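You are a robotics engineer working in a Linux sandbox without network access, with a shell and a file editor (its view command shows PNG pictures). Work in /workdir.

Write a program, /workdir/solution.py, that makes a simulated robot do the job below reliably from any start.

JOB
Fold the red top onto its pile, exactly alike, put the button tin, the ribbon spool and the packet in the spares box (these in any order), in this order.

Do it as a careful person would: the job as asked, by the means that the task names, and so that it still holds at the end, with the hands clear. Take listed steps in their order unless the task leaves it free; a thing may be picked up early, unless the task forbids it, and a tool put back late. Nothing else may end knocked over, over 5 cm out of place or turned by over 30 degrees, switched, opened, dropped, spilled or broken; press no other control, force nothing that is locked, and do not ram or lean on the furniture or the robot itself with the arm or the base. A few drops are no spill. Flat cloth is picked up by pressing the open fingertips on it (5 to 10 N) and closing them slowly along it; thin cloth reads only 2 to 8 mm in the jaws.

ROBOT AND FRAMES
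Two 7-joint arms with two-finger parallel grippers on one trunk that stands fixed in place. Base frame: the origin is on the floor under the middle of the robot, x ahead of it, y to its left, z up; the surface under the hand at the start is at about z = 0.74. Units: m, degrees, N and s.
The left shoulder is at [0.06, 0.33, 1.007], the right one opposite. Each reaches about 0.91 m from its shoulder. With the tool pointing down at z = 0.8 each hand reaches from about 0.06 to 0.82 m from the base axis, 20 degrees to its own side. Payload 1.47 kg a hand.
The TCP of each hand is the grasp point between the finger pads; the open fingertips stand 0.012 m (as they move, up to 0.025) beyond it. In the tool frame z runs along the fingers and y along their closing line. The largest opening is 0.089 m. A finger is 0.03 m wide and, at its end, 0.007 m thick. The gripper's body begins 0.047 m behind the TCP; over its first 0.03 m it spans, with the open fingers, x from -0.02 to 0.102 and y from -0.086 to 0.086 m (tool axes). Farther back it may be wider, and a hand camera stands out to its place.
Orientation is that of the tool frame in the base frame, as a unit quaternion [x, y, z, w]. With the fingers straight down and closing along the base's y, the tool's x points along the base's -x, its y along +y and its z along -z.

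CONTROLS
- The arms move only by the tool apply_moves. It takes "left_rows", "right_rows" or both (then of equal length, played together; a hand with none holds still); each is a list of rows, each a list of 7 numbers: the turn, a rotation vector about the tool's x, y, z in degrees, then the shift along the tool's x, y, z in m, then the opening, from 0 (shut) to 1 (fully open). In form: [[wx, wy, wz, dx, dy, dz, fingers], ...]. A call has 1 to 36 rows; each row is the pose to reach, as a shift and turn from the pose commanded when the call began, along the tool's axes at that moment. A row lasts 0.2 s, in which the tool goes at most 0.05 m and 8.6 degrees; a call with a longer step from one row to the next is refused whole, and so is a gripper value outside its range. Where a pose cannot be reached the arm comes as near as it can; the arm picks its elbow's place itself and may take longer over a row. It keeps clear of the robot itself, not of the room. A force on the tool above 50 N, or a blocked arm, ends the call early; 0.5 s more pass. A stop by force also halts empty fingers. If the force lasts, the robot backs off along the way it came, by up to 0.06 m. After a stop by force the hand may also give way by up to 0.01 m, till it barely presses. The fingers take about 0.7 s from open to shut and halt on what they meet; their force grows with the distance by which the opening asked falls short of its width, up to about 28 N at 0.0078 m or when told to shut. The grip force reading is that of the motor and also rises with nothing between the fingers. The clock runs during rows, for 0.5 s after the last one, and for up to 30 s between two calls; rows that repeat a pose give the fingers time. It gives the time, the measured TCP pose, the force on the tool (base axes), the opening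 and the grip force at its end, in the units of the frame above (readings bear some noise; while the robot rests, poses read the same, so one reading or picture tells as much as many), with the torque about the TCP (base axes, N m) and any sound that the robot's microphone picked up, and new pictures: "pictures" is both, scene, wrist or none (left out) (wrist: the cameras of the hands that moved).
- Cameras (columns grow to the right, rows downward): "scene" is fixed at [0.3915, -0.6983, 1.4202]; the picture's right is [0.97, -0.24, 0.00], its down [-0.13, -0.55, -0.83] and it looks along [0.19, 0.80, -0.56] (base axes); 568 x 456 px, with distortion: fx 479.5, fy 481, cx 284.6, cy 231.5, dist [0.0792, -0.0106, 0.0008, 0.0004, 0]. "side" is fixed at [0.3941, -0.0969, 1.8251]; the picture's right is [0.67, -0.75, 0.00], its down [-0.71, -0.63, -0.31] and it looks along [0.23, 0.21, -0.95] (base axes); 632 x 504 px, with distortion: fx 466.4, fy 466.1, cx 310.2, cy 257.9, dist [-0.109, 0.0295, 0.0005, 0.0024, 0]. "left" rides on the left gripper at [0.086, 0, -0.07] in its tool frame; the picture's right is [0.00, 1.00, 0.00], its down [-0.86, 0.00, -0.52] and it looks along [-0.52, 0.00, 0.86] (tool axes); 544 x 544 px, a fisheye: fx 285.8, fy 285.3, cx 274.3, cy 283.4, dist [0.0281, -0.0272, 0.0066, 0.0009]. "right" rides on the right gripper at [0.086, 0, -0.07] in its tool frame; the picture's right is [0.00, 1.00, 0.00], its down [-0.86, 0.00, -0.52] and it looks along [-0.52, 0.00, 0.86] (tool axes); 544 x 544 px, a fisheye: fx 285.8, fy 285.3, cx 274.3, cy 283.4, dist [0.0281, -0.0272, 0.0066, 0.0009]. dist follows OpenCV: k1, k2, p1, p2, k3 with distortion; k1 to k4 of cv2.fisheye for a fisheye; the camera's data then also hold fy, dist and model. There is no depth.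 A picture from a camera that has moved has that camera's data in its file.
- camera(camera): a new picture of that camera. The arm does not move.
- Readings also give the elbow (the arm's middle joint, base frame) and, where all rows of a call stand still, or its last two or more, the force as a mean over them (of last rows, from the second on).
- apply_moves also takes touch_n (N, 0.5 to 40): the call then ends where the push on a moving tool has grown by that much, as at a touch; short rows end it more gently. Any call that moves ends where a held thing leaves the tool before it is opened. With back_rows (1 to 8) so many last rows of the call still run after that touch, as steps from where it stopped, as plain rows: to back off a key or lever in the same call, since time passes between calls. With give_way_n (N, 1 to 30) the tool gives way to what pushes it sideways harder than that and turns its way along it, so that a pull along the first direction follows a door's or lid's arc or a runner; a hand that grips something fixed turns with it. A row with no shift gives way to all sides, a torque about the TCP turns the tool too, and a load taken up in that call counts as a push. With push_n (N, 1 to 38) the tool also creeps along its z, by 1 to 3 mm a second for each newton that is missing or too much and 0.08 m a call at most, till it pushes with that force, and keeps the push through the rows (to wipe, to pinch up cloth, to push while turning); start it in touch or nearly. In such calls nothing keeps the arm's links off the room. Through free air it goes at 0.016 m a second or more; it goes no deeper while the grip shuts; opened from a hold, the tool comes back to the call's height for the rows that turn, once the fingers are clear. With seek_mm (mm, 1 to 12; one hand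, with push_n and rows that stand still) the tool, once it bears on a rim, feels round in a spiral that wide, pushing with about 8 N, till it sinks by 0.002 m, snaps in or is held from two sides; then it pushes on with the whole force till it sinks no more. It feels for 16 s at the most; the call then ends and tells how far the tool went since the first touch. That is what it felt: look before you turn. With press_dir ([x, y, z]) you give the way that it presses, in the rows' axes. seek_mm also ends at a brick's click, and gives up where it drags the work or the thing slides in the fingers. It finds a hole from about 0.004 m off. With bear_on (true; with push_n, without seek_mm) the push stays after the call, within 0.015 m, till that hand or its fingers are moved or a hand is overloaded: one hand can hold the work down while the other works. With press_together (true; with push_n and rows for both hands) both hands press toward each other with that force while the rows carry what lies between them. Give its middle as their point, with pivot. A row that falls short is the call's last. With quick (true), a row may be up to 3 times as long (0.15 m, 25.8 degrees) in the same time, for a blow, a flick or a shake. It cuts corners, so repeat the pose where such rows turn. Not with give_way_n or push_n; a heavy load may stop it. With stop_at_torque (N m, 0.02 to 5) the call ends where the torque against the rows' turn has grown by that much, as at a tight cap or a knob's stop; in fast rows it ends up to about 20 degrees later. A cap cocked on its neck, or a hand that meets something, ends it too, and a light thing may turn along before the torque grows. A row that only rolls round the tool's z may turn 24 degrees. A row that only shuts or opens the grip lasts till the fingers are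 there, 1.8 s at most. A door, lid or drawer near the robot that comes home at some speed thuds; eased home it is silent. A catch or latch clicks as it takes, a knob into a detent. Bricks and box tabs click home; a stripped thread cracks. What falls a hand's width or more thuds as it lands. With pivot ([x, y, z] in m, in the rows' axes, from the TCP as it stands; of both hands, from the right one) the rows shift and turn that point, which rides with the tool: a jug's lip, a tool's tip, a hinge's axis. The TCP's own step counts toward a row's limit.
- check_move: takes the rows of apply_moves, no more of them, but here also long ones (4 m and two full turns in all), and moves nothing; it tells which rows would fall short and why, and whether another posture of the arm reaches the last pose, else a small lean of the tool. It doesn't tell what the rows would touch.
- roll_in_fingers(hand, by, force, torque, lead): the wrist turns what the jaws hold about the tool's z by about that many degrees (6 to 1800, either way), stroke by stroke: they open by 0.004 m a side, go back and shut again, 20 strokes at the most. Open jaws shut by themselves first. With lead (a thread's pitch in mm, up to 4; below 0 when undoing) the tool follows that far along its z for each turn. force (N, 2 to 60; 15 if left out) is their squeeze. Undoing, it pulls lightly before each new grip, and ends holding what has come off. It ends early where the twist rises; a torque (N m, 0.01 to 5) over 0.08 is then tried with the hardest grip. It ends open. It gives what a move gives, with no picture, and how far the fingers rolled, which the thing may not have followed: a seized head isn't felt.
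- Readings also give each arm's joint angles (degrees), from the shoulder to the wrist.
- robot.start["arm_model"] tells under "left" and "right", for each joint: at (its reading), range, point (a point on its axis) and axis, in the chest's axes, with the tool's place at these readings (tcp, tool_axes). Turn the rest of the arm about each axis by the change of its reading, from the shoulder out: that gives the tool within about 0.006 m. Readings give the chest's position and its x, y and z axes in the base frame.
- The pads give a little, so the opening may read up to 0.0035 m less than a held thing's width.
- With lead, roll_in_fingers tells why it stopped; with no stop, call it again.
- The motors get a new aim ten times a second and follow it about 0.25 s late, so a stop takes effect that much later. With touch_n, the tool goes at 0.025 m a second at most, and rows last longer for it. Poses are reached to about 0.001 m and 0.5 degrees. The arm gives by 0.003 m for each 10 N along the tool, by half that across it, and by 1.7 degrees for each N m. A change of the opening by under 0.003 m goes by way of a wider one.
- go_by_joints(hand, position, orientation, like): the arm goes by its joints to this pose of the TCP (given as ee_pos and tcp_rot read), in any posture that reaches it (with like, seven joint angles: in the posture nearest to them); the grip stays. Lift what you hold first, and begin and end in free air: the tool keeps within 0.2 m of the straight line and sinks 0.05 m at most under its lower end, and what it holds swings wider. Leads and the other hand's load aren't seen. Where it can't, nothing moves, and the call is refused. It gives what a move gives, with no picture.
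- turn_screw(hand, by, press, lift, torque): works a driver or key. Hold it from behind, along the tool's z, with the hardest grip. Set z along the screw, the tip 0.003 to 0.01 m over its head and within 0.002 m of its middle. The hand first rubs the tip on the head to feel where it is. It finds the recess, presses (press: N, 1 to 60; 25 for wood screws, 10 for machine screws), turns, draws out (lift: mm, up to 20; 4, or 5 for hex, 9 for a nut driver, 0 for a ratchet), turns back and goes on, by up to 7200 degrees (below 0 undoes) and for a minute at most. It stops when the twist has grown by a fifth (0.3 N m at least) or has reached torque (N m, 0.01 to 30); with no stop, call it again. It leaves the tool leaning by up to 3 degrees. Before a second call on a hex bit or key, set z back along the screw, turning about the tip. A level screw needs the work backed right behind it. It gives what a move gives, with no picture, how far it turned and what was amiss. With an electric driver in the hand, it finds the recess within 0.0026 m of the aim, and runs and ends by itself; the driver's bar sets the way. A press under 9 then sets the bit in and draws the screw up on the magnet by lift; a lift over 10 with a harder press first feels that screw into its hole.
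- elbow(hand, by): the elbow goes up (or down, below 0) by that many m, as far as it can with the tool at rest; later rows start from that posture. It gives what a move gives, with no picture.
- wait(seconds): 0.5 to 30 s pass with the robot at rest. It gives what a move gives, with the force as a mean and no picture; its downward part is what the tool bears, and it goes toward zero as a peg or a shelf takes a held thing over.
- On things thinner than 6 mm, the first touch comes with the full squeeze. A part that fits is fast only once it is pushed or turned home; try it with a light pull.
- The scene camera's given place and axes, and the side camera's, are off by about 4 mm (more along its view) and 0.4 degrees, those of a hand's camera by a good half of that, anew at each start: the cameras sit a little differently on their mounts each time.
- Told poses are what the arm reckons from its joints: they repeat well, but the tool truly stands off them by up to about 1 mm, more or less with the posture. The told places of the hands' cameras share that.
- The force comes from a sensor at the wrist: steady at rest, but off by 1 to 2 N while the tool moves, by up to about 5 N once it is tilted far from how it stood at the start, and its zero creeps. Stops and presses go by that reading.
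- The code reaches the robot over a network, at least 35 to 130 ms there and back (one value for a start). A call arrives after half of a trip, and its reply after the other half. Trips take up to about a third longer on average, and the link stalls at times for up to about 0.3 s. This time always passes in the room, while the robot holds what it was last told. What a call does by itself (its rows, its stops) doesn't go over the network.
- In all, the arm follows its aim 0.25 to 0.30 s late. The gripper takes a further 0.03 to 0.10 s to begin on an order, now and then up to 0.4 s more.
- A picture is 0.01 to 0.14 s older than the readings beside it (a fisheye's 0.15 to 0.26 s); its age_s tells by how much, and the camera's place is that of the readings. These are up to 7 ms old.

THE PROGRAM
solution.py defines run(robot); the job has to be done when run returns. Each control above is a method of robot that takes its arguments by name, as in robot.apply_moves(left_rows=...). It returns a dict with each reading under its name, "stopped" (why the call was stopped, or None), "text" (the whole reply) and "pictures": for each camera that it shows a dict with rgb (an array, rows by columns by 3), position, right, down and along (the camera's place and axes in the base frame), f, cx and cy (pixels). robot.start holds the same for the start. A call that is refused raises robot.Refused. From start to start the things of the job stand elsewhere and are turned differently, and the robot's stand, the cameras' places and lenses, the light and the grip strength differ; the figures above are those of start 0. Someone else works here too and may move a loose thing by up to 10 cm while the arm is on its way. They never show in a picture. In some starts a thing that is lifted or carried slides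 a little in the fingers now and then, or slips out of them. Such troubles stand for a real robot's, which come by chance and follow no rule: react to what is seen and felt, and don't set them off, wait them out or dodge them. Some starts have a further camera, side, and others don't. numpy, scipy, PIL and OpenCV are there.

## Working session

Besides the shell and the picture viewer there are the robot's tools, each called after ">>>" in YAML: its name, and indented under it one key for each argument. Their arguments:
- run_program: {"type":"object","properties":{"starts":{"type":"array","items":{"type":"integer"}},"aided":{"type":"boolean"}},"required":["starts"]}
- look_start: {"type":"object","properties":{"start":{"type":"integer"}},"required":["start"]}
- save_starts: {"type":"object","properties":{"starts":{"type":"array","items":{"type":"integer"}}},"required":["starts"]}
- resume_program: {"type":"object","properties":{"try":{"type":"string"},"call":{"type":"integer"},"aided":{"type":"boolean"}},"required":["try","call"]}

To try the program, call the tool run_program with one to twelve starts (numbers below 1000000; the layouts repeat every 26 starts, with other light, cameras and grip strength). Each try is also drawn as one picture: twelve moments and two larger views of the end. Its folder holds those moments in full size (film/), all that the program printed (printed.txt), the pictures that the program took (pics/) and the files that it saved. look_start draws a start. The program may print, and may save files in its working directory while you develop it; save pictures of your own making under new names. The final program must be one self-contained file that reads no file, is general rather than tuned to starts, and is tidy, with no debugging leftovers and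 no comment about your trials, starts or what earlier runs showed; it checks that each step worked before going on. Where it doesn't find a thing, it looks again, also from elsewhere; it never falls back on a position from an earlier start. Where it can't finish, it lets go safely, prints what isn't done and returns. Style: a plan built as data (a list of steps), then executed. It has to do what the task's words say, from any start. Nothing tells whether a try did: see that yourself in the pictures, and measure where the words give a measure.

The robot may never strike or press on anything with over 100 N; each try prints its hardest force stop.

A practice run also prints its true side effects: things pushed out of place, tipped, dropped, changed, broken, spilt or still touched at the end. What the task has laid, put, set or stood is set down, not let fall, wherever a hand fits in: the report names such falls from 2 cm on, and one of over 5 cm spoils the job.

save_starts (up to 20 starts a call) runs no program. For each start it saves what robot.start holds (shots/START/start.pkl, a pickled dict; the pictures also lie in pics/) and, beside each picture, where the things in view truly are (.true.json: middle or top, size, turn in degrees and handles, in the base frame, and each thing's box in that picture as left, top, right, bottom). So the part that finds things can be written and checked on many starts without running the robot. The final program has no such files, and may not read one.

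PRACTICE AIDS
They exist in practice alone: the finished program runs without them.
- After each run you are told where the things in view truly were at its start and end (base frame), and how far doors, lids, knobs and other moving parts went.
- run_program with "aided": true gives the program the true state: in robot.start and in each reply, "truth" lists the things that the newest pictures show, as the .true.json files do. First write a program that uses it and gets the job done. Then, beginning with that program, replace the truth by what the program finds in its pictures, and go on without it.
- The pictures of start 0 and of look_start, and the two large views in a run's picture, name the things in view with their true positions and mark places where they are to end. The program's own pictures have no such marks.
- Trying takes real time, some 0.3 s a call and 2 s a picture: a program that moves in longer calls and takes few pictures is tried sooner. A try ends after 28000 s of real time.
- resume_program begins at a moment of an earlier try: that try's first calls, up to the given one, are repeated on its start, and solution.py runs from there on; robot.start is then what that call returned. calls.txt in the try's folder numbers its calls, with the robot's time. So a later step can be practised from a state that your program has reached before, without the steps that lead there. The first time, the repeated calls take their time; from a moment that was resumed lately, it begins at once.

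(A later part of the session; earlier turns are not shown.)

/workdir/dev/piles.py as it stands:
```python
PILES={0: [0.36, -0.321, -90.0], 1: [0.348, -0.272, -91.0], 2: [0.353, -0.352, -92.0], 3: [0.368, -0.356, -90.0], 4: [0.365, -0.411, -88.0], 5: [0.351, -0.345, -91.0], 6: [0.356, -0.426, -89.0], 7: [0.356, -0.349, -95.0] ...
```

```bash
cd /workdir/dev; cat c2_cloth.py
```

```text
# ---------------------------------------------------------------- the red top

V = {}
Nip = namedtuple("Nip", "anchor outward yaw lean")  # where the inner finger stays, and the way to the outer one
UPRIGHT = np.zeros(2)


class Flat:
    """A top that lies flat: u runs from its shoulders to its hem, v to the left of its middle line."""

    def __init__(self, patch, angle=0):
        self.patch, self.origin, self.angle = patch, patch.mean(0), angle
        self.align(0, 0)

    def align(self, slope, shift):
        """Move the middle line, and measure the cloth along it."""
        self.origin = self.origin + shift * unit(self.angle + 90)
        self.angle += math.degrees(math.atan(slope))
        self.u, self.v = unit(self.angle), unit(self.angle + 90)
        u, v = (self.patch - self.origin) @ self.u, (self.patch - self.origin) @ self.v
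        if abs(v).min() > 0.01:
            raise Crumpled("the red top doesn't lie straight")
        neck, hem = np.percentile(u[abs(v) < 0.08], [0, 100])
        self.origin, self.length, self.points = self.origin + neck * self.u, hem - neck, np.c_[u - neck, v]

    def centred(self, first, last):
        """With the middle line between the sides, along a stretch given in shares of the length."""
        for _ in range(2):
            self.align(*(self.line(1, first, last) + self.line(-1, first, last)) / 2)
        return self

    def at(self, u, v):
        return self.origin + u * self.u + v * self.v

    def edge(self, side, u, within=0.003):
        """How far the cloth reaches out to one side."""
        return np.max(side * self.points[abs(self.points[:, 0] - u) < within, 1], initial=0)

    def ends(self, v):
        """Where the cloth begins and ends, from the shoulders."""
        cut = self.points[abs(self.points[:, 1] - v) < 0.002, 0]
        return np.min(cut, initial=self.length), np.max(cut, initial=0)

    def line(self, side, first, last):
        """Slope and offset of one side's edge."""
        cuts = self.length * np.linspace(first, last, 12)
        return np.polyfit(cuts, [side * self.edge(side, u) for u in cuts], 1)

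    def collar(self):
        """The middle of the notch that the collar makes in the outline, and its depth."""
        cuts = np.arange(-0.11, 0.11, 0.002)
        outline = np.minimum([self.ends(v)[0] for v in cuts], 0.06)

        def depth(pair):
            return outline[pair[0] + 8:pair[1] - 7].mean() - outline[list(pair)].mean()

        pair = max(((first, last) for first in range(60) for last in range(first + 42, min(first + 60, len(cuts)))), key=depth)
        return cuts[list(pair)].mean(), depth(pair)


class Top:
    """The steps that take the red top from a heap to its pile."""

    def __init__(self, arms, table):
        self.arms, self.table = arms, table
        self.heap = self.near = self.middle = self.flat = None

    def note(self, *a):
        pass

    def survey(self):
        """Choose the place for folding and find the pile and the heap."""
        for hand in reversed(HANDS):
            self.arms.settle(hand, parked(hand))
        picture = self.arms.look("left", (0.45, 0.25))
        self.near, left = table_edges(picture)
        self.middle = min(left - 0.29, 0.225)
        self.table.find_pile()
        self.heap = self.cloth(picture).mean(0)

    def needs(self, xy, margin):
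        """Whether places lie where the top is going to be handled."""
        return ((xy[..., 1] > self.middle - 0.255 - margin) | (np.linalg.norm(xy - self.heap, axis=-1) < 0.17 + margin)
                | (np.linalg.norm(xy - (0.41, self.middle - 0.24), axis=-1) < 0.11 + margin))

    def cloth(self, picture, height=0.004):
        """The places that the top covers, by this picture or else by others."""
        for picture in chain([picture], self.table.views()):
            for patch in red_patches(picture, TABLE + height):
                if length(patch.mean(0) - self.table.pile.xy) > 0.15:
                    return patch
        raise Trouble("the red top isn't in view")

    def see(self, x=0.53, height=0.004):
        patch = self.cloth(self.arms.look("left", np.array([x, self.middle])), height)
        self.note("look")
        return patch

    def nip(self, nips, opening=0.5, height=0.004, least=0.002):
        """Press the open fingertips on the cloth and draw the outer one up to the inner one."""
        arms, gap = self.arms, opening * JAW / 2
        down = {hand: reach(hand, nip.anchor + nip.outward * gap, TABLE + height, nip.yaw, nip.lean, opening, True)
                for hand, nip in nips.items()}

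        def over(rise):
            return {hand: state + pose((0, 0), clearance(state) + rise, 0, UPRIGHT, 0) for hand, state in down.items()}

        above = {hand: reach(hand, state[:2], TABLE + 0.14, state[3], state[4:6], opening) for hand, state in down.items()}
        shut = {hand: pose(down[hand][:2] - gap * turned(nip.outward, down[hand][3] - nip.yaw), grip=0) for hand, nip in nips.items()}
        arms.move(above, over(0.016), {**over(0), "rows": 2})
        arms.move({"rows": 3, **{hand: pose() for hand in nips}}, {"rows": 5, **shut}, push_n=6)
        self.note("shut")
        if min(map(arms.width, nips)) < least:
            raise Trouble("the fingers caught too little cloth")

    def release(self, ways, sweep, lift=0.004, opening=0.35):
        """Open with the inner finger still, stroke the pinched edge out flat, and rise."""
        start, gap = {hand: self.arms.state[hand] for hand in ways}, opening * JAW / 2

        def away(distance, rise):
            return {hand: reach(hand, state[:2] + ways[hand] * distance, state[2] + rise, state[3], state[4:6], opening)
                    for hand, state in start.items()}

        self.note("release")
        self.arms.move(away(0, 0), {**away(gap + sweep, lift), "rows": 3}, away(gap + sweep, 0.1))

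    def spread(self):
        """Hang the top between the hands by its sleeve ends and draw it down onto the table."""
        arms = self.arms
        near, far = heap_ends(self.cloth(arms.look("left", self.heap - (0.06, 0))))
        line, centre, hang = heading(far - near), (near + far) / 2, np.array([V['hang'], self.middle])
        nips = {"left": Nip(near + turned((0.032, 0.013), line), unit(line + 225), line + 135, 20 * unit(line - 45)),
                "right": Nip(far + turned((-0.032, 0.01), line), unit(line + 8), line + 98, 20 * unit(line + 98))}
        yaws = {"left": 60, "right": 220}

        def both(middle, z, half, share=1.0):
            return {hand: reach(hand, middle + SIDE[hand] * half * unit(90 + (90 + line) * (1 - share)), TABLE + z,
                                (1 - share) * nip.yaw + share * yaws[hand], (1 - share) * nip.lean + (share * min(V['llean'], 150 * (middle[0] - 0.38)), 0))
                    for hand, nip in nips.items()}

        def pull():
            return (arms.force("right") - arms.force("left"))[1]

        arms.move({hand: reach(hand, nip.anchor + 0.03 * nip.outward + (0, 0.1 * SIDE[hand]), 0.95, nip.yaw, nip.lean, 0.5)
                   for hand, nip in nips.items()})
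        self.nip(nips)
        arms.move(both(centre, 0.12, 0.11, 0.05), both(centre, 0.26, 0.15, 0.3), both((centre + hang) / 2, 0.38, 0.19, 0.75),
                  both(hang, 0.4, 0.214))
        slack = min(pull(), 2)
        for half in np.arange(0.224, 0.27, 0.007):
            arms.move(both(hang, 0.4, half))
            if pull() > slack + 2.5:
                break
        self.note("taut", half, pull())
        lay = [both(np.array([self.near + x, hang[1]]), z, half - 0.004) for x, z in V['lay']]
        arms.move(*lay[:4], speed=0.2)
        self.note("yoke", "scene")
        arms.move(*lay[4:], speed=0.245)
        self.release({hand: unit(90 * side) for hand, side in SIDE.items()}, 0.025, 0.01)

    def turn_over(self):
        """The shoulders lie face down under the body: turn the body off them like a page."""
        top = Flat(self.see(0.42), 180).centred(0.45, 0.85)
        self.note("flat", top.origin, top.angle, top.length, top.edge(1, 0.18), np.array(top.collar()))
        angle, apart = top.angle - 180, 0.125
        ahead = unit(angle)
        hems = {hand: top.at(top.ends(-side * (apart - 0.01))[1] - V['bite'], -side * apart) for hand, side in SIDE.items()}
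        nips = {hand: Nip(hems[hand], -ahead, 180 + 90 * side + angle, 12 * side * top.v) for hand, side in SIDE.items()}
        page = (top.origin - hems["right"]) @ ahead
        end = 2 * page + V['drag']
        while length(hems["right"] + end * ahead - SHOULDER["right"][:2]) > 0.845:
            end -= 0.005

        def both(u, z, share):
            return {hand: reach(hand, nip.anchor + u * ahead, TABLE + z, nip.yaw, nip.lean * (1 - share)) for hand, nip in nips.items()}

        for hand, nip in nips.items():
            self.arms.settle(hand, reach(hand, nip.anchor + 0.06 * ahead, 0.93, nip.yaw, nip.lean, 0.5))
        self.nip(nips, least=0.001)
        self.arms.move(both(0.1 * page, 0.2 * page, 0), both(0.45 * page, 0.62 * page, 0.2), both(page + 0.02, V['apex'] * page, 0.5),
                       both(0.5 * (page + end) + 0.03, 0.62 * page, 0.8), both(end, 0.008, 1), speed=0.2)
        self.release({hand: ahead for hand in HANDS}, V['sweep'])

    def draw_near(self):
        """Press the fingertips on both shoulders and slide the top to the place for folding."""
        arms, top = self.arms, Flat(self.see(0.58)).centred(0.55, 0.85)
        self.note("flat", top.origin, top.angle, top.length, np.array(top.collar()))
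        top.align(0, top.collar()[0])
        v = V['press']
        goal = np.array([max(self.near, 0.255), self.middle])
        starts = {hand: top.ends(side * v)[0] + V['pbite'] for hand, side in SIDE.items()}

        def both(neck, angle, rise, opening=0.9):
            states = {hand: reach(hand, neck + turned((starts[hand], side * v), angle), TABLE + 0.004, 180 + angle - 25 * side, grip=opening, level=True)
                      for hand, side in SIDE.items()}
            return {hand: state + pose((0, 0), clearance(state) + rise, 0, UPRIGHT, 0) for hand, state in states.items()}

        arms.move(both(top.origin, top.angle, 0.12), both(top.origin, top.angle, 0.016), {**both(top.origin, top.angle, 0), "rows": 2})
        arms.move({**both(top.origin, top.angle, 0), "rows": 3}, both(goal, 0, 0), speed=0.1, push_n=4)
        self.note("drawn")
        arms.let_go()
        top = self.flat = Flat(self.see()).centred(0.55, 0.85)
        self.note("flat", top.origin, top.angle, top.length, np.array(top.collar()), top.edge(1, 0.3), top.edge(-1, 0.1, 0.1), top.edge(1, 0.1, 0.1))
        top.align(0, top.collar()[0])
        if top.length < 0.32:
            raise Crumpled("the shoulders didn't open out")

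    def fold_in(self, side, anchor, target, rise, sweep, low=0.013):
        top = self.flat
        outward, yaw = side * top.v, 180 + top.angle
        self.nip({"left": Nip(anchor, outward, yaw, UPRIGHT)})
        way = [{"left": reach("left", anchor + (target - anchor) * share, TABLE + height, yaw, V['flean'] * share * outward)}
               for share, height in ((0.4, 0.013 + rise), (0.56, 0.013 + rise), (1, low))]
        if rise > 0.055:
            self.arms.move(*way[:2])
            self.note("apex", "scene")
            self.arms.move(*way[2:])
            self.note("down", "scene")
        else:
            self.arms.move(*way)
        self.release({"left": -outward}, sweep)

    def measured(self, top):
        self.flat = top
        self.note("side", top.origin, top.angle, np.array(top.collar()), np.array([[top.edge(s, u, 0.01) for u in (0.06, 0.13, 0.2, 0.3, 0.38)] for s in (-1, 1)]))

    def fold_sleeve(self, side):
        """Lay one sleeve across the back; the side of the body follows it."""
        top, arms = self.flat, self.arms
        edge, arc, low, sweep = V['first' if side < 0 else 'second']
        points = top.points[top.points[:, 0] < 0.26] * (1, side)
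        u, v = points[abs(points[:, 1] - points[:, 1].max() + 0.033) < 0.003].mean(0)
        if V['hold']:
            arms.move({"left": reach("left", top.at(u + 0.1, side * v), 1.0, 180)})
            arms.settle("right", pose(top.at(0.03, 0), TABLE + 0.08, 360, (20, 8), 0.3))
            arms.move({"right": pose(z=TABLE + 0.006)})
            arms.move({"right": pose(), "rows": 3}, push_n=4)
        self.fold_in(side, top.at(u, side * v), top.at(u + V['down'], side * (2 * edge - v)), arc * (v - edge), sweep, low)
        if V['hold']:
            arms.let_go()
            arms.settle("right", parked("right"))
        after = Flat(self.see(height=0.008), top.angle)
        if side < 0:
            after.align(*after.line(1, 0.55, 0.85) - (0, 0.155))
            after.align(0, after.collar()[0])
        else:
            after.centred(0.14, 0.48)
        self.measured(after)

    def fold_seam(self, side):
        top = self.flat
        u, v = farthest(top.points[top.points[:, 0] > top.length - 0.1] * (1, side), unit(80))
        if v > V['seam']:
            target = np.interp(v, (0.095, 0.15), (0.074, 0.05)) + V['starget']
            self.fold_in(side, top.at(u - 0.035, side * (v - 0.032)), top.at(top.length - 0.045, side * target), 0.03 + 0.3 * (v - 0.1), 0.02)
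            self.measured(Flat(self.see(height=0.008), top.angle).centred(0.14, 0.48))

    def abreast(self, middle, z, angle, apart, grip=KEEP, pitch=0):
        """Both hands side by side, leaning toward each other, their fingers closing along the heading."""
        return {hand: reach(hand, middle + apart * side * unit(angle + 90), z, 180 + 90 * side + angle,
                            pitch * unit(angle) - 12 * side * unit(angle + 90), grip) for hand, side in SIDE.items()}

    def nip_end(self, middle, angle, apart, opening, height, least, pitch=0):
        across = unit(angle + 90)
        above = self.abreast(middle, 0.95, angle, apart + 0.05, opening)
        self.arms.move({"left": above["left"]})
        self.arms.settle("right", above["right"])
        self.nip({hand: Nip(middle + apart * side * across, unit(angle), 180 + 90 * side + angle, pitch * unit(angle) - 12 * side * across)
                  for hand, side in SIDE.items()}, opening, height, least)

    def halve(self):
        """Lay the hem over onto the shoulders."""
        top, bite, fold = self.flat, 0.03, V['fold']
        right, left = (top.edge(side, top.length - 0.035) for side in (-1, 1))
        middle, apart = (left - right) / 2, max(0.052, (left + right) / 2 - 0.022)
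        hem = np.median([top.ends(middle + v)[1] for v in (-0.04, 0, 0.04)])
        flap = hem - bite - fold
        self.nip_end(top.at(hem - bite, middle), top.angle, apart, 0.5, 0.005, 0.002)
        way = [(0.2 * flap, 0.75 * flap), (0.012 - 0.15 * flap, 0.8 * flap), (0.012 - 0.85 * flap, 0.035), (0.012 - flap, 0.014)]
        self.arms.move(*[self.abreast(top.at(fold + u, 0), TABLE + 0.012 + z, top.angle, min(apart, V['gather'])) for u, z in way], speed=0.15)
        self.release({hand: -top.u for hand in HANDS}, 0.02)

    def stack(self):
        """Hang the packet by its fold and draw it down onto the pile, which turns its front up."""
        arms, pile, top = self.arms, self.table.pile, self.flat
        patch = self.see(0.45, 0.014)
        u, v = (patch - top.origin) @ top.u, (patch - top.origin) @ top.v
        fold = np.median([u[abs(v - cut) < 0.003].max() for cut in (-0.05, 0, 0.05)])
        right, left = np.percentile(v[abs(u - fold + 0.025) < 0.004], [0, 100])
        middle, apart, size = (left + right) / 2, max(0.052, (left - right) / 2 - 0.022), fold - u.min()
        self.note("packet", fold, size, middle, left - right)
        self.nip_end(top.at(fold - V['kbite'], middle), top.angle, apart, V['kopen'], 0.005, 0.004, V['kpitch'])
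        drop = 0.203
        arms.move(*[self.abreast(top.at(fold - back, middle), z, top.angle, apart)
                    for back, z in ((0.07, TABLE + 0.06), (0.145, TABLE + 0.85 * drop), (0.145, pile.level + drop + 0.04))], speed=0.18)
        self.note("hang", "scene")
        ahead = unit(pile.angle)
        arms.move(self.abreast(pile.xy + 0.15 * ahead, pile.level + drop + 0.035, pile.angle, apart), speed=0.2)
        way = [(0.15, drop - 0.012), (0.085, drop - 0.03), (0.008, drop - 0.095), (-0.056, 0.04), (-0.073, 0.018)]
        arms.move(*[self.abreast(pile.xy + x * ahead, pile.level + z, pile.angle, apart) for x, z in way], speed=0.12)
        self.release({hand: -ahead for hand in HANDS}, 0.012)
        arms.move({"left": pose((0.42, 0.05), 1.02, 220, UPRIGHT), "right": reach("right", pile.xy - (0, 0.05), 1.0, 130)})
        arms.look("right", pile.xy - (0.02, 0), 1.05)
        self.note("end", "scene")
```

```bash
cd /workdir/dev; cat e17.py hook.py; head -c 600 keys.py; echo; cat dig.py show.py
```

```text
def LAY(x0,z=0.115): return [(x0-0.02,0.36),(x0-0.02,0.32),(x0+0.06,0.25),(x0+0.185,z),(x0+0.28,0.04),(x0+0.30,0.008)]
V.update(hang=0.42,down=0.0,seam=0.095,starget=0,fold=0.23,gather=0.064,lay=LAY(0.01),llean=-15,press=0.105,pbite=0.018,bite=0.028,drag=0.01,sweep=0.04,apex=0.88,flean=30,hold=0,
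  first=(0.1,0.8,0.016,0.008),second=(0.09,0.9,0.03,0.008),kbite=0.034,kopen=0.55,kpitch=-10)
VAR={28:{},29:dict(kpitch=-6,first=(0.1,1.0,0.025,0),second=(0.1,1.1,0.035,0)),30:dict(kpitch=-14,hold=1,second=(0.1,0.8,0.03,0.008)),31:dict(kbite=0.028,first=(0.105,0.8,0.016,0.02),second=(0.085,0.72,0.035,0.02)),
 32:dict(kbite=0.06,kpitch=0,fold=0.24,flean=10),36:dict(kbite=0.045,kopen=0.7,kpitch=-8,hold=1,first=(0.095,0.9,0.025,0.008),second=(0.09,0.9,0.035,0.008)),45:dict(kpitch=-20,llean=0,first=(0.1,0.55,0.02,0.008),second=(0.09,0.55,0.035,0.008)),
 38:dict(kbite=0.022,first=(0.11,1.1,0.02,0.008),second=(0.1,1.2,0.03,0.008)),40:dict(kbite=0.04,kopen=0.65,kpitch=-14,down=0.02),37:dict(pbite=0.008,press=0.1),41:dict(down=0.035,llean=-25),43:dict(hold=1,first=(0.1,0.6,0.02,0.008),second=(0.095,0.6,0.03,0.008),kbite=0.028,kpitch=-15)}
def main(robot):
    s=which(robot); V.update(VAR[s]); log(s,VAR[s])
    A=Arms(robot); T=Table(A); J=Top(A,T)
    J.survey()
    if s in(50,): T.clear(J.needs)
    try:
        J.spread(); J.turn_over(); J.draw_near(); J.fold_sleeve(-1); J.fold_sleeve(1); J.fold_seam(-1); J.fold_seam(1); J.halve(); J.stack()
    except Exception:
        log(traceback.format_exc()[-300:]); A.move({h:pose(grip=0.5) for h in HANDS}); A.rise(1.0)
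import time, traceback
def log(*a):
    with open('log.txt','a') as f: print(*[np.round(v,3).tolist() if isinstance(v,(float,np.ndarray)) else v for v in a],file=f)
class Spy:
    def __init__(s,robot): s.r=robot; s.truth=robot.start.get('truth'); s.start=robot.start; s.Refused=robot.Refused; s.fresh=False; s.t0=time.time(); s.text=''
    def __getattr__(s,name):
        def call(**k):
            r=getattr(s.r,name)(**k)
            if r.get('truth'): s.truth=r['truth']; s.fresh|=name=='camera'
            if name=='apply_moves':
                t=[l for l in r['text'].split('\n') if l.strip() and not l.startswith(('left_','right_','chest','time'))]
                t=' '.join(t)
                if 'reach' in t or 'short' in t or (r['stopped'] and 'as was asked' not in t): log('   TEXT',t[:260],r['left_joint angles'],r['right_joint angles'])
            return r
        return call
def note(self,tag,*a):
    A=self.arms; S=A.robot; r=A.reading
    for cam in ('scene','side'):
        if any(isinstance(x,str) and x==cam for x in a): S.camera(camera=cam)
    log(f"[{tag}] {r['time']:.0f}/{time.time()-S.t0:.0f}",*[f"{h[0]}:{np.round(A.state[h][:3],3).tolist()} y{A.state[h][3]:.0f} l{np.round(A.state[h][4:6]).astype(int).tolist()} Fz{A.force(h)[2]:.0f} w{A.width(h)*1000:.1f} j{r[h+'_joint angles'][2]:.0f}".replace(', ',',') for h in HANDS if A.width(h)<0.08],*a)
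    if S.fresh:
        S.fresh=False; o=[]
        for t in S.truth:
            if isinstance(self,Table):
                for th in [self.box,*self.spares]:
                    if th.name==t['name'] and 'centre' in t and th.xy is not None and getattr(th,'score',None) is not None:
                        o.append(f"{th.name[-4:]} {th.score:.2f} {np.round((th.xy-t['centre'][:2])*1000).astype(int)}"+(f"a{wrap(th.angle-t['yaw'],90):.0f}" if len(th.size)>1 else '')+(f" t{t['tilt']}" if t['tilt'] else '')); th.score=None
            elif t['name']=='red top': log('   top',str(t['own_corners']).replace(' ',''),'neck',t['neck'],'open',t['lies_open'],'z',t['top_z'])
        if o: log('   ',' | '.join(o))
Top.note=Table.note=note
def which(robot): return min(KEYS,key=lambda k:np.linalg.norm(np.array(KEYS[k])-robot.start['left_ee_pos']))
def run(robot):
    try: main(Spy(robot))
    except Exception: log(traceback.format_exc()[-400:]); print('failed')
KEYS={3: [0.4327, 0.1648, 1.0261], 39: [0.3846, 0.2577, 1.0695], 23: [0.3531, 0.1686, 1.0985], 33: [0.4205, 0.1937, 1.0713], 8: [0.3839, 0.2584, 1.0794], 42: [0.4289, 0.174, 1.0089], 5: [0.4421, 0.1374, 1.0354], 17: [0.3673, 0.1351, 1.1046], 35: [0.3976, 0.2367, 1.0399], 26: [0.4164, 0.2017, 1.0681], 27: [0.4099, 0.216, 1.0778], 46: [0.4077, 0.2186, 1.0799], 63: [0.5651, 0.333, 1.0027], 21: [0.4441, 0.2668, 1.0131], 9: [0.4401, 0.2769, 1.0298], 2: [0.4296, 0.1724, 1.0508], 11: [0.4129, 0.209, 1.09], 25: [0.4012, 0.2315, 1.0439], 13: [0.3529, 0.1697, 1.1046], 6: [0.377, 0.1055, 1.0805], 14: [0.
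import sys,glob,re,ast
for d in sorted(glob.glob(f'/workdir/runs/{sys.argv[1]}_start*')):
    L=open(d+'/log.txt').read().split('\n'); o=[d.split('start')[1]]
    for i,l in enumerate(L):
        nx=L[i+1] if i+1<len(L) else ''
        neck=ast.literal_eval(re.search(r'neck (\[.*?\])',nx).group(1)) if 'neck' in nx else None
        H=[ast.literal_eval(x) for x in re.findall(r'[lr]:(\[.*?\])',l)]
        if l.startswith('[yoke') and neck: o.append(f'yoke {1000*(neck[0]-H[0][0]):.0f},{1000*(neck[2]-H[0][2]):.0f}')
        if l.startswith(('[apex','[down')) and neck: o.append(f'{l[1]}{neck[1]*1000:.0f}')
        if l.startswith('[look') and neck and len(sys.argv)>2: o.append(f'n{neck[1]*1000:.0f}')
        if l.startswith('[side'):
            m=re.findall(r'-?\d+\.\d+',l); o.append('| a%.0f c%.0f R'%(float(m[2]),1000*float(m[3]))+','.join('%.0f'%(1000*float(x)) for x in m[5:10])+' L'+','.join('%.0f'%(1000*float(x)) for x in m[10:15]))
        if l.startswith('[packet'): o.append('| pk '+' '.join(l.split()[2:])+' '+' '.join(re.findall(r'w\d+\.\d',nx)))
        if l.startswith('[hang') and neck: o.append(f'hang {1000*(neck[1]-(H[0][1]+H[1][1])/2):.0f},{1000*(neck[2]-H[0][2]):.0f}')
        if 'TEXT' in l or 'Trouble:' in l or 'Error' in l or 'Slipped:' in l or 'Crumpled:' in l or 'TROUBLE' in l: o.append('!! '+l[:150])
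    print(*o)
"""show.py RUN idx [starts]: a.png = cloth stages (chosen indices of the looks after the first lay; E = on the pile; S = from the scene camera)"""
import sys,glob,re,subprocess,os
from geo import *; from mont import mont; from fin import fin,br,PILES
run=sys.argv[1]; D=sorted(glob.glob(f'/workdir/runs/{run}_start*'),key=lambda d:int(re.search(r'start(\d+)',d).group(1)))
if len(sys.argv)>3: D=[d for d in D if d.split('start')[1] in sys.argv[3].split(',')]
idx=sys.argv[2].split(','); A=[];L=[]; w=int(os.environ.get('W',300)); res=0.6/w
pos=lambda f:np.array(json.load(open(f[:-3]+'json'))['position'])
for d in D:
    s=int(re.search(r'start(\d+)',d).group(1)); P=PILES[s%26]
    r=[f for f in sorted(glob.glob(d+'/pics/*_right.png'))[1:] if np.linalg.norm(pos(f)[:2]-(P[0]+0.066,P[1]))<0.05 and abs(pos(f)[2]-1.144)<0.01]
    l=[f for f in sorted(glob.glob(d+'/pics/*_left.png'))[1:] if pos(f)[2]>1.21][2:]
    for i in idx:
        im,lab=np.zeros((w,w,3),np.uint8),''
        if i=='E':
            if len(r)>1 or (r and os.environ.get('R')): im=fin(r[-1],z=0.828,half=0.16); lab=r[-1][-13:-10]
        elif i=='S':
            f=sorted(glob.glob(d+'/pics/*_scene.png'))[-1]; p=load(f); c=project(p,[*P[:2],0.8]); n=int(p['f']*0.36/np.linalg.norm(p['position']-[*P[:2],0.8]))
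            im=br(cv2.getRectSubPix(p['rgb'],(n,n),tuple(map(float,c)))[...,::-1])
        elif -len(l)<=int(i)<len(l):
            p=load(l[int(i)]); y=p['position'][1]; X0=0.28 if p['position'][0]>0.65 else 0.16
            im=grid(br(ortho(p,z=0.745,x0=X0,x1=X0+0.6,y0=y-0.3,y1=y+0.3,res=res)[...,::-1]),X0+0.6,y+0.3,res); lab=l[int(i)][-12:-9]
        A.append(im); L.append(f'{s} {lab}')
mont(A,'/workdir/dev/'+os.environ.get('O','a')+'.png',max(1,(1800//w)//len(idx))*len(idx),w,L)
```

```bash
cd /workdir/dev; cat c1b_things.py c3_spares.py
```

```text
class Thing:
    """A rigid thing, known by its outline and by the looks of bands along it.

    A band is (look, from, to, weight), in metres outward from the outline.
    """

    def __init__(self, name, size, level, least, *bands):
        self.name, self.size, self.level, self.least, self.bands = name, size, TABLE + level, least, bands
        self.angles = [0] if len(size) == 1 else range(0, 90, 3) if size[0] == size[1] else range(0, 180, 6)
        self.xy, self.angle = None, 0

    def outside(self, offsets, angle):
        """How far places, given from its middle, lie outside its outline."""
        if len(self.size) == 1:
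            return np.linalg.norm(offsets, axis=-1) - self.size[0] / 2
        return (abs(offsets @ np.array([unit(angle), unit(angle + 90)]).T) - np.divide(self.size, 2)).max(-1)

    def spot(self, picture, near=None, within=0.13):
        """Look for it in a picture and note its place; tells whether it was there."""
        step = 0.0025 if near is None else 0.001
        spans = [(0.25, 0.98), (-0.75, 0.5)] if near is None else np.add.outer(near, np.array([-1, 1]) * (within + self.size[0]))
        xy = grid(*spans, step)
        fields = looks(picture, xy, self.level)
        half = round((0.7 * self.size[0] + 0.01) / step) * step
        offsets = grid((-half, half + step / 2), (-half, half + step / 2), step)
        allowed = ndimage.minimum_filter(fields["seen"], round(1.2 * self.size[0] / step))
        if near is not None:
            allowed &= np.linalg.norm(xy - near, axis=2) < within

        def side_fit(distance, way):
            facing = offsets @ way > 0.5 * np.linalg.norm(offsets, axis=2)
            masks = [facing * np.clip(np.minimum(distance - low, high - distance) / step + 0.5, 0, 1)
                     for _, low, high, _ in self.bands]
            return sum(cv2.filter2D(fields[look], -1, np.float32(weight * mask / mask.sum()))
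                       for (look, _, _, weight), mask in zip(self.bands, masks))

        def fit(angle):
            distance = self.outside(offsets, angle)
            sides = [side_fit(distance, unit(angle + turn)) for turn in range(0, 360, 90)]
            return allowed * (np.min(sides, axis=0) + np.mean(sides, axis=0)) / 2

        angle = max(self.angles[::2 if near is None else 1], key=lambda angle: fit(angle).max())
        scores = fit(angle)
        self.score = scores.max()
        if scores.max() < self.least:
            return False
        best = xy.reshape(-1, 2)[scores.argmax()]
        self.xy = xy[(scores > 0.85 * scores.max()) & (np.linalg.norm(xy - best, axis=2) < 0.02)].mean(0)
        self.angle = angle
        return True


def looks(picture, xy, z):
    """How teal, how warm (wood or orange) and how white each place is."""
    red, green, blue = np.moveaxis(cv2.GaussianBlur(tints(picture, xy, z), (0, 0), 0.6) + 1e-3, -1, 0)
    return {"teal": np.clip((0.76 * green - red) / 0.1, 0, 1),
            "warm": np.clip(np.minimum(red / blue - 1.2, 3 * (0.95 - blue / green)) / 0.3, 0, 1),
            "white": np.minimum(red, blue),
            "seen": green > 0.002}


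def spares():
    return [Thing("ribbon spool", (0.044,), 0.029, 0.14, ("white", -0.005, 0, 1), ("white", 0, 0.005, -1), ("warm", -0.005, 0, -0.5)),
            Thing("button tin", (0.04,), 0.018, 0.35, ("teal", -0.01, 0, 1), ("teal", 0, 0.01, -0.5)),
            Thing("packet", (0.055, 0.035), 0.025, 0.75, ("warm", -0.004, 0, 0.8), ("warm", -1, -0.006, -1), ("white", -1, -0.006, 0.5))]


def spares_box():
    return Thing("spares box", (0.14, 0.14), 0.043, 0.5, ("warm", -0.008, 0, 1), ("warm", 0, 0.008, -0.7))


def rectangle(patch):
    """Middle, heading of the long side (the one nearest to ahead) and size of the rectangle around a patch."""
    middle, size, angle = cv2.minAreaRect(patch.astype(np.float32))
    return np.array(middle), wrap(angle + 90 * (size[1] > size[0]), 180), sorted(size, reverse=True)


def squareness(patch):
    return len(patch) * 0.002 ** 2 / np.prod(rectangle(patch)[2])


def level_at(xy, first, second):
    """The height of a patterned surface: the level on which two pictures of it agree best."""
    places = xy + grid((-0.07, 0.07), (-0.06, 0.06), 0.002)
    return max(np.arange(TABLE, TABLE + 0.16, 0.002), key=lambda z: np.corrcoef(
        [sample(picture, places, z)[..., 1].ravel() for picture in (first, second)])[0, 1])


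class Table:
    """What is known of the things on the table, and the handling of the small ones."""

    VIEWS = [("right", (0.6, -0.17)), ("left", (0.6, 0.15)), ("right", (0.6, -0.45)),
             ("right", (0.42, -0.15)), ("left", (0.44, 0.3))]
    PLACES = {"ribbon spool": (0.033, 0.023), "button tin": (-0.034, 0.024), "packet": (0, -0.027)}  # in the box

    def __init__(self, arms):
        self.arms = arms
        self.spares, self.box, self.pile = spares(), spares_box(), None

    def note(self, *a):
        pass

    def views(self):
        return (self.arms.look(hand, xy, 1.1) for hand, xy in self.VIEWS)

    def find(self, *things):
        for picture in self.views():
            things = [thing for thing in things if not thing.spot(picture)]
            self.note("find")
            if not things:
                return picture
        raise Trouble(f"the {things[0].name} isn't in view")

    def find_pile(self):
        for first in self.views():
            for patch in red_patches(first, TABLE + 0.06):
                if squareness(patch) > 0.79:
                    above = self.arms.look("right", patch.mean(0) - (0.02, 0), 1.05)
                    top = level_at(patch.mean(0), first, above)
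                    xy, angle, size = rectangle(min(red_patches(above, top - 0.003), default=patch,
                                                    key=lambda other: length(other.mean(0) - patch.mean(0))))
                    self.pile = Thing("pile", size, top - TABLE, 0)
                    self.pile.xy, self.pile.angle = xy, angle
                    self.note("pile", xy, angle, np.array(size), top, squareness(patch))
                    return
        raise Trouble("the pile isn't in view")

    def free_place(self, picture, hand, thing, taken):
        """A bare, even place near a thing that the hand reaches, away from where taken() is true."""
        xy = grid((0.42, 0.86), (self.pile.xy[1] - 0.2, 0.2), 0.004)
        fields = looks(picture, xy, TABLE + 0.01)
        uneven = ndimage.morphological_gradient(fields["white"], 3) > 0.12
        room = 0.004 * ndimage.distance_transform_edt(np.pad(~uneven & fields["seen"], 1))[1:-1, 1:-1]
        for other in [self.box, self.pile, *self.spares]:
            room = np.minimum(room, other.outside(xy - other.xy, other.angle) - 0.05 * (other is self.pile))
        far = np.linalg.norm(xy - SHOULDER[hand][:2], axis=2) - 0.72
        cost = np.linalg.norm(xy - thing.xy, axis=2) - 12 * np.minimum(room, 0.058) + 4 * np.maximum(far, 0) + 9 * taken(xy)
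        return xy.reshape(-1, 2)[cost.argmin()]

    def hold_on(self, hand, thing):
        """The turn of the hand that leaves it most room around a thing, and the thing's width that way."""
        easy = heading(thing.xy - SHOULDER[hand][:2]) + 180
        if len(thing.size) == 1:
            holds = [(easy + turn, thing.size[0]) for turn in range(-90, 91, 10)]
        else:
            holds = [(easy + wrap(thing.angle + 90 * turn - easy), thing.size[1 - turn % 2]) for turn in range(4)]

        def merit(hold):
            yaw, width = hold

            def points(along, across):
                return thing.xy + [a * side * unit(yaw + 90) - b * unit(yaw) for a in along for b in across for side in (-1, 1)]

            fingers = points(width / 2 + np.array([0.004, 0.012, 0.02, 0.028]), (-0.015, 0, 0.015))
            room = min(abs(other.outside(fingers - other.xy, other.angle)).min()
                       for other in [self.box, *self.spares] if other is not thing)
            body = self.pile.outside(points((0, 0.08), (-0.03, 0.04, 0.11)) - self.pile.xy, self.pile.angle).min()
            return 3 * min(room, 0.015) + min(body, 0.02) - width - (abs(yaw - easy) / 300) ** 4

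        return max(holds, key=merit)

    def close_look(self, hand, thing, over):
        """Find a thing from just above it, or from beside that if glare hides it."""
        for aside in (0, 0.06, -0.06):
            place = over[:2] + aside * unit(over[3] + 90)
            self.arms.move({hand: reach(hand, place, over[2] + abs(aside) / 2, over[3], over[4:6], over[6])}, {hand: pose()})
            if thing.spot(self.arms.picture(hand), thing.xy, 0.06):
                self.arms.move({hand: over})
                return
            self.note("gone", thing.name, thing.score)
        raise Trouble(f"the {thing.name} is no longer there")

    def pick(self, hand, thing):
        """Take a thing up; tells the pose in which it was gripped."""
        arms = self.arms
        for _ in range(4):
            expected = thing.xy
            yaw, width = self.hold_on(hand, thing)
            over = reach(hand, thing.xy, TABLE + 0.11, yaw, grip=min(1, (width + 0.026) / JAW))
            arms.move({hand: reach(hand, thing.xy, TABLE + 0.16, yaw)})
            self.close_look(hand, thing, over)
            self.note("over", thing.name, thing.xy - expected)
            if length(thing.xy - expected) < 0.012:
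                break
        over[:2], over[2] = thing.xy, TABLE + 0.045
        over[3] += wrap(thing.angle - yaw, 90) * (len(thing.size) > 1)
        arms.move({hand: over})
        ground = arms.touch(hand, TABLE + 0.012, TABLE - 0.012)
        if ground > TABLE + 0.014:
            self.note("landed", ground)
            raise Trouble(f"a finger came down on something beside the {thing.name}")
        over[6] = width / JAW
        over[2] = ground + 0.004 + clearance(over)
        arms.move({hand: pose(z=over[2])}, {hand: pose(grip=over[6] - 0.15), "rows": 4}, {hand: pose(grip=0)})
        self.note("gripped", ground)
        if not width - 0.022 < arms.width(hand) < width + 0.008:
            raise Slipped(f"the fingers didn't get the {thing.name}")
        return over, over[2] - ground

    def put(self, hand, held, xy, yaw, highest):
        """Carry what is held low over the table and set it down; tells whether it came low enough."""
        arms, (grasp, rise) = self.arms, held
        lean = turned(grasp[4:6], yaw - grasp[3])
        arms.move({hand: pose(z=TABLE + 0.048 + rise)}, {hand: pose(xy, TABLE + 0.056 + rise, yaw, lean)}, speed=0.15)
        self.note("carried")
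        if arms.width(hand) < 0.012:
            raise Slipped("the hand is empty")
        arms.touch(hand, TABLE + 0.02 + rise, TABLE - 0.006 + rise)
        self.note("down", arms.state[hand][2] - rise)
        if arms.state[hand][2] - rise > highest:
            return False
        arms.move({hand: pose(z=arms.state[hand][2] + 0.001, grip=(arms.width(hand) + 0.011) / JAW), "rows": 2},
                  {hand: pose(), "rows": 3}, {hand: pose(z=TABLE + 0.07), "speed": 0.1})
        return True

    def carry(self, hand, thing, xy, angle=None):
        held = self.pick(hand, thing)
        yaw = held[0][3]
        if angle is not None:
            yaw = 180 + angle + wrap(yaw - thing.angle, 180) * (len(thing.size) > 1)
        if not self.put(hand, held, xy, yaw, TABLE + 0.028):
            self.put(hand, held, held[0][:2], held[0][3], math.inf)
            raise Trouble(f"the place for the {thing.name} wasn't free")
        thing.xy = xy

    def clear(self, taken):
        """Move the spares aside that lie where taken() is true."""
        for _ in range(5):
            picture = self.find(self.box, *self.spares)
            in_the_way = [thing for thing in self.spares if taken(thing.xy, 0)]
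            if not in_the_way:
                return
            thing = min(in_the_way, key=lambda thing: length(thing.xy - SHOULDER["right"][:2]))
            far = {hand: length(thing.xy - SHOULDER[hand][:2]) for hand in HANDS}
            hand = "left" if far["right"] > max(0.79, far["left"]) else "right"
            self.carry(hand, thing, self.free_place(picture, hand, thing, lambda xy: taken(xy, 0.025)))
        raise Trouble("the place for folding isn't clear")

    def boxed(self, thing):
        """Look into the box: tells whether the thing lies in it."""
        for _ in range(2):
            picture = self.arms.look("right", self.box.xy - (0.08, 0), 1.0)
            if self.box.spot(picture, self.box.xy, 0.05):
                seen = [spare for spare in self.spares if spare.spot(picture)]
                self.note("box")
                if thing not in seen:
                    self.find(thing)
                return self.box.outside(thing.xy - self.box.xy, self.box.angle) < -0.016
            self.find(self.box)
        raise Trouble("the spares box isn't in view")

    def put_away(self, name):
        thing = next(spare for spare in self.spares if spare.name == name)
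        if self.boxed(thing):
            return
        angle = wrap(self.box.angle, 90)
        ahead, left = self.PLACES[name]
        self.carry("right", thing, self.box.xy + ahead * unit(angle) + left * unit(angle + 90), angle)
        if not self.boxed(thing):
            raise Trouble(f"the {name} isn't in the box")
```

```bash
cd /workdir/dev; cat old/e13.py; cat fake.py; cat fin.py; ls old; ls ../runs | tail -30; cat ../runs/022_start28/log.txt
```

```text
P0=[(-0.06,0.05),(-0.29,0.08),(-0.46,0.16)]
P1=[(-0.045,0.045),(-0.188,0.07),(-0.333,0.085),(-0.47,0.135)]
P2=[(-0.05,0.035),(-0.195,0.045),(-0.34,0.05),(-0.48,0.09)]
V.update(peel=P1,leank=60,lean0=0.1,leanmax=25,edge=0.088,down=-0.03,arc=0.72,sweep=0.012,over=0,seam=0.3,fold=0.2,gather=0.064,fspeed=0.22)
VAR={29:dict(down=-0.02),45:dict(down=-0.035,peel=P2),31:dict(edge=0.093,down=-0.04,peel=P2),32:dict(down=-0.02,over=0.16),36:dict(down=0,over=0.2,peel=P2),28:dict(down=-0.015,seam=0.1,peel=P0),
 30:dict(down=-0.05,peel=P0),38:dict(arc=0.45),40:dict(arc=0.95,peel=P2),50:dict(fspeed=0.5),37:{},39:dict(sweep=0.0,edge=0.085)}
def attempt(f,*a):
    for i in range(4):
        try: return f(*a)
        except Trouble as e:
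            log('TROUBLE',e); A=f.__self__.arms
            A.move({h:pose(grip=min(1,A.width(h)/JAW+0.15)) for h in HANDS},{'left':pose(),'rows':2}); A.rise(0.9)
def main(robot):
    s=which(robot); V.update(VAR[s]); log(s,VAR[s])
    A=Arms(robot); T=Table(A); J=Top(A,T)
    J.survey(); attempt(T.clear,J.needs)
    try:
        J.spread(); J.open_yoke(); J.fold_side(-1); J.fold_side(1); J.fold_seam(-1); J.fold_seam(1); J.halve(); J.stack()
    except Exception:
        log(traceback.format_exc()[-500:]); A.move({h:pose(grip=0.5) for h in HANDS}); A.rise(1.0)
    for t in T.spares: attempt(T.put_away,t.name)
"""dry run: kinematics-free fake robot replaying stored pictures, to catch python errors"""
import sys,numpy as np,geo,copy,os
from scipy.spatial.transform import Rotation as R
class Fake:
    class Refused(Exception): pass
    def __init__(s,st,pics):
        s.start=geo.start(st); s.r={k:v for k,v in s.start.items() if k not in('pictures','truth')}; s.r.update(stopped=None,text=''); s.pics=pics[1:]; s.right=pics[0]; s.thick=0.0045; s.yaw={}
    def fix(s,h):
        sg=1 if h=='left' else -1; p=np.array(s.r[h+'_ee_pos']); x=R.from_quat(s.r[h+'_tcp_rot']).apply([1,0,0])
        j=sg*((np.degrees(np.arctan2(x[1],x[0])-np.arctan2(p[1]-0.33*sg,p[0]-0.06))+180)%360-180)
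        if abs(j)>165: print('wrist limit',h,round(j),s.r['time'])
        s.r[h+'_joint angles']=[0]*6+[j]
    def go_by_joints(s,hand,position,orientation,like=None):
        s.r[hand+'_ee_pos']=position; s.r[hand+'_tcp_rot']=orientation; s.fix(hand); s.r['time']+=3; return dict(s.r)
    def apply_moves(s,left_rows=None,right_rows=None,**k):
        if 'touch_n' in k: s.thick=0.038
        if 'push_n' in k: s.thick=0.0045
        for h,rows in(('left',left_rows),('right',right_rows)):
            if not rows: continue
            a=np.vstack([np.zeros(7),rows]); assert not np.isnan(a).any()
            assert np.linalg.norm(np.diff(a[:,3:6],axis=0),axis=1).max()<=0.05*(3 if k.get("quick") else 1)
            Q=R.from_rotvec(a[:,:3],degrees=True); assert np.degrees((Q[:-1].inv()*Q[1:]).magnitude()).max()<=8.6*(3 if k.get("quick") else 1)
            r=R.from_quat(s.r[h+'_tcp_rot']); s.r[h+'_ee_pos']=(s.r[h+'_ee_pos']+r.apply(a[-1,3:6])).tolist(); s.r[h+'_tcp_rot']=(r*Q[-1]).as_quat().tolist()
            s.r[h+'_gripper_width']=max(s.thick,a[-1,6]*0.089); s.fix(h); n=len(rows)
        s.r['time']+=0.2*n+0.6; return dict(s.r)
    def camera(s,camera):
        f=s.pics.pop(0) if camera=='left' and len(s.pics)>1 else s.pics[0]
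        if camera=='right': f=s.right
        return {'pictures':{camera:geo.load(f)}}
if __name__=='__main__':
    G={}; exec(open('../solution.py').read(),G)
    if os.path.exists('log.txt'): os.remove('log.txt')
    if os.environ.get('NOSP'): G['Table'].put_away=lambda s,n:None
    G['run'](Fake(int(sys.argv[1]),sys.argv[2:])); print(open('log.txt').read())
import sys,re
from geo import *; from mont import mont
exec(open('/workdir/dev/piles.py').read())
def br(im): return (255*np.clip(im/np.percentile(im,90)*0.85,0,1)**0.7).astype(np.uint8)
def fin(f,z=0.822,n=400,half=0.18):
    s=int(re.search(r'start(\d+)',f).group(1))%26; x,y,a=PILES[s][:3]; res=2*half/n
    im=np.ascontiguousarray(br(ortho(load(f),z=z,x0=x-half,x1=x+half,y0=y-half,y1=y+half,res=res)[...,::-1]))
    a=np.radians(a+90); u=np.array([np.cos(a),np.sin(a)]); v=np.array([-u[1],u[0]])
    for m,c in ((0,(0,255,0)),(0.015,(0,255,255))):
        P=np.array([(0.1145+m)*i*u+(0.0945+m)*j*v for i,j in((1,1),(1,-1),(-1,-1),(-1,1))])
        cv2.polylines(im,[np.int32(np.c_[(half-P[:,1])/res,(half-P[:,0])/res])],True,c,1)
    return im
if __name__=='__main__':
    fs=sys.argv[2:]
    mont([fin(f) for f in fs],'/workdir/dev/b.png',int(sys.argv[1]),400,[f.split('/')[-3]+' '+f.split('/')[-1][:3] for f in fs])
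c1_base.py
c1b_things.py
c2_cloth.py
c2_v2.py
c2_v3.py
c2_v4.py
c3_spares.py
e1.py
e10.py
e11.py
e12.py
e13.py
e14.py
e15.py
e16.py
e2.py
e3.py
e4.py
e5.py
e6.py
e7.py
e8.py
e9.py
hook.py
x1.py
020_start37
020_start38
020_start40
020_start41
020_start45
020_start50
021_start28
021_start29
021_start30
021_start31
021_start32
021_start33
021_start36
021_start37
021_start38
021_start40
021_start41
021_start45
022_start28
022_start29
022_start30
022_start31
022_start32
022_start36
022_start37
022_start38
022_start40
022_start41
022_start43
022_start45
28 {}
[pile] 16/32 [0.353, -0.349] 0.0 [0.218, 0.182] 0.8 0.896
[shut] 28/113 l:[0.319,0.142,0.748] y151 l[18,-10] Fz4 w3.6 j-86 r:[0.494,0.194,0.747] y114 l[-8,19] Fz6 w2.8 j17
   top [[0.382,0.085,0.741],[0.394,0.157,0.741],[0.5,0.19,0.74],[0.316,0.134,0.741]] neck [0.442, 0.238, 0.745] open 0.19 z 0.85
[taut] 34/241 l:[0.42,0.463,1.14] y60 l[-15,0] Fz-1 w3.6 j-46 r:[0.42,-0.013,1.14] y220 l[-15,0] Fz-0 w2.8 j34 0.238 5.3
[yoke] 38/310 l:[0.385,0.459,0.855] y60 l[-15,0] Fz-1 w3.6 j-67 r:[0.385,-0.009,0.855] y220 l[-15,0] Fz0 w2.8 j35 scene
   top [[0.184,0.353,0.742],[0.19,0.051,0.751],[0.389,-0.001,0.842],[0.381,0.463,0.836]] neck [0.383, 0.229, 0.765] open 0.53 z 0.866
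[release] 40/338 l:[0.5,0.459,0.748] y60 l[-15,0] Fz2 w3.2 j-83 r:[0.5,-0.009,0.748] y220 l[-15,0] Fz4 w2.8 j26
[look] 49/395
   top [[0.216,0.364,0.742],[0.214,0.059,0.752],[0.5,0.006,0.744],[0.495,0.453,0.741]] neck [0.428, 0.229, 0.742] open 0.72 z 0.771
[flat] 49/395 [0.519, 0.221] 180.92 0.306 0.158 [-0.008, 0.02]
[shut] 60/436 l:[0.244,0.334,0.747] y251 l[-7,-19] Fz7 w3.6 j12 r:[0.245,0.094,0.746] y91 l[0,12] Fz6 w3.2 j24
[release] 65/516 l:[0.786,0.35,0.748] y271 l[6,0] Fz2 w3.6 j20 r:[0.786,0.1,0.748] y91 l[33,19] Fz6 w2.8 j7
[look] 74/567
   top [[0.833,0.36,0.757],[0.83,0.082,0.767],[0.567,-0.003,0.748],[0.538,0.442,0.764]] neck [0.457, 0.214, 0.743] open 0.88 z 0.77
[flat] 74/567 [0.445, 0.211] 1.707 0.406 [0.009, 0.013]
[drawn] 82/618
[look] 89/644
   top [[0.66,0.352,0.757],[0.642,0.076,0.767],[0.376,0.0,0.748],[0.365,0.444,0.763]] neck [0.269, 0.221, 0.743] open 0.89 z 0.768
[flat] 89/645 [0.261, 0.225] -1.359 0.412 [0.002, 0.014] 0.154 0.23 0.239
[shut] 94/677 l:[0.384,0.023,0.744] y179 l[0,0] Fz6 w3.6 j51
[apex] 96/719 l:[0.388,0.136,0.832] y179 l[0,-17] Fz-0 w3.6 j108 scene
   top [[0.66,0.352,0.757],[0.644,0.077,0.766],[0.379,0.14,0.834],[0.365,0.444,0.763]] neck [0.27, 0.22, 0.743] open 0.78 z 0.848
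[down] 98/749 l:[0.39,0.224,0.756] y179 l[-1,-30] Fz-0 w3.6 j78 scene
   top [[0.66,0.352,0.757],[0.622,0.076,0.766],[0.38,0.228,0.756],[0.365,0.444,0.763]] neck [0.269, 0.221, 0.743] open 0.72 z 0.774
[release] 98/749 l:[0.39,0.224,0.756] y179 l[-1,-30] Fz-0 w3.6 j78
[look] 105/807
   top [[0.66,0.352,0.757],[0.623,0.075,0.766],[0.387,0.242,0.751],[0.365,0.444,0.763]] neck [0.269, 0.222, 0.743] open 0.72 z 0.768
[side] 105/807 [0.262, 0.23] -1.979 [0.0, 0.013] [[0.092, 0.092, 0.093, 0.111, 0.145], [0.177, 0.216, 0.151, 0.152, 0.152]]
[shut] 111/870 l:[0.389,0.429,0.744] y178 l[0,0] Fz6 w3.6 j-19
[apex] 112/907 l:[0.384,0.302,0.853] y178 l[1,17] Fz0 w3.2 j4 scene
   top [[0.661,0.348,0.757],[0.623,0.075,0.766],[0.388,0.242,0.751],[0.362,0.297,0.86]] neck [0.269, 0.222, 0.743] open 0.62 z 0.866
[down] 114/935 l:[0.381,0.205,0.77] y178 l[1,30] Fz0 w3.2 j18 scene
   top [[0.67,0.326,0.754],[0.623,0.075,0.766],[0.388,0.236,0.752],[0.357,0.199,0.776]] neck [0.269, 0.222, 0.743] open 0.56 z 0.782
[release] 114/935 l:[0.381,0.205,0.77] y178 l[1,30] Fz0 w3.2 j18
[look] 119/970
   top [[0.67,0.331,0.749],[0.623,0.075,0.766],[0.388,0.241,0.75],[0.356,0.196,0.763]] neck [0.269, 0.222, 0.743] open 0.58 z 0.771
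[side] 119/970 [0.264, 0.233] -1.848 [-0.006, 0.013] [[0.095, 0.095, 0.097, 0.117, 0.147], [0.097, 0.093, 0.102, 0.111, 0.12]]
[shut] 125/1029 l:[0.591,0.101,0.743] y178 l[0,0] Fz6 w4.0 j8
[release] 127/1082 l:[0.623,0.171,0.753] y178 l[-1,-30] Fz1 w4.0 j24
[look] 132/1131
   top [[0.659,0.37,0.744],[0.659,0.224,0.771],[0.397,0.239,0.749],[0.373,0.19,0.763]] neck [0.283, 0.204, 0.744] open 0.55 z 0.783
[side] 132/1131 [0.277, 0.213] 6.641 [-0.002, 0.013] [[0.095, 0.097, 0.097, 0.088, 0.079], [0.098, 0.095, 0.101, 0.114, 0.123]]
[shut] 138/1190 l:[0.635,0.352,0.742] y187 l[0,0] Fz8 w3.2 j14
[release] 140/1233 l:[0.642,0.317,0.753] y187 l[-3,30] Fz0 w3.2 j2
[look] 145/1283
   top [[0.666,0.262,0.749],[0.659,0.209,0.778],[0.398,0.239,0.749],[0.374,0.191,0.763]] neck [0.284, 0.205, 0.744] open 0.51 z 0.781
[side] 145/1283 [0.276, 0.217] 4.968 [-0.006, 0.013] [[0.095, 0.097, 0.097, 0.087, 0.076], [0.098, 0.096, 0.098, 0.09, 0.073]]
[shut] 156/1353 l:[0.643,0.298,0.745] y275 l[1,-12] Fz5 w4.4 j0 r:[0.654,0.21,0.752] y65 l[12,26] Fz6 w4.0 j-2
[release] 160/1414 l:[0.371,0.277,0.766] y275 l[1,-12] Fz0 w2.8 j1 r:[0.38,0.174,0.766] y95 l[-1,12] Fz0 w4.0 j-0
[look] 168/1461
   top [[0.35,0.241,0.779],[0.357,0.164,0.752],[0.387,0.237,0.747],[0.364,0.191,0.762]] neck [0.275, 0.198, 0.743] open 0.32 z 0.79
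[packet] 168/1461 0.231 0.238 0.006 0.207
[shut] 179/1536 l:[0.463,0.322,0.748] y275 l[-9,-13] Fz5 w4.8 j-4 r:[0.479,0.161,0.75] y95 l[-11,12] Fz6 w8.0 j1
[hang] 181/1682 l:[0.354,0.312,1.043] y275 l[1,-12] Fz-0 w4.0 j-2 r:[0.368,0.149,1.043] y95 l[-1,12] Fz-1 w7.6 j-3 scene
   top [[0.341,0.289,0.871],[0.339,0.149,0.91],[0.362,0.231,0.917],[0.336,0.206,0.883]] neck [0.37, 0.207, 0.811] open 0.1 z 1.063
[release] 189/1922 l:[0.28,-0.267,0.818] y270 l[0,-12] Fz5 w3.6 j28 r:[0.28,-0.431,0.818] y90 l[0,12] Fz7 w7.6 j-45
[end] 200/1989 scene
   top [[0.433,-0.268,0.817],[0.367,-0.454,0.795],[0.4,-0.361,0.82],[0.457,-0.344,0.814]] neck [0.477, -0.385, 0.778] open 0.35 z 0.846
```

```bash
cd /workdir/dev; W=225 python show.py 021 0,2,3,4,-2,-1,E,S 28,29,30,31,32,36,37,38; cat piles.py
```

```text
PILES={0: [0.36, -0.321, -90.0], 1: [0.348, -0.272, -91.0], 2: [0.353, -0.352, -92.0], 3: [0.368, -0.356, -90.0], 4: [0.365, -0.411, -88.0], 5: [0.351, -0.345, -91.0], 6: [0.356, -0.426, -89.0], 7: [0.356, -0.349, -95.0], 8: [0.36, -0.203, -89.0], 9: [0.348, -0.36, -87.0], 10: [0.357, -0.333, -95.0], 11: [0.468, -0.305, -89.0], 12: [0.354, -0.428, -91.0], 13: [0.349, -0.29, -87.0], 14: [0.36, -0.397, -85.0], 15: [0.407, -0.38, -96.0], 16: [0.357, -0.248, -94.0], 17: [0.356, -0.35, -96.0], 18: [0.354, -0.312, -89.0], 19: [0.366, -0.332, -87.0], 20: [0.361, -0.304, -90.0], 21: [0.347, -0.366, -89.0], 22: [0.353, -0.245, -92.0], 23: [0.347, -0.351, -90.0], 24: [0.357,-0.23,-93.0], 25: [0.35, -0.323, -86.0]}
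```

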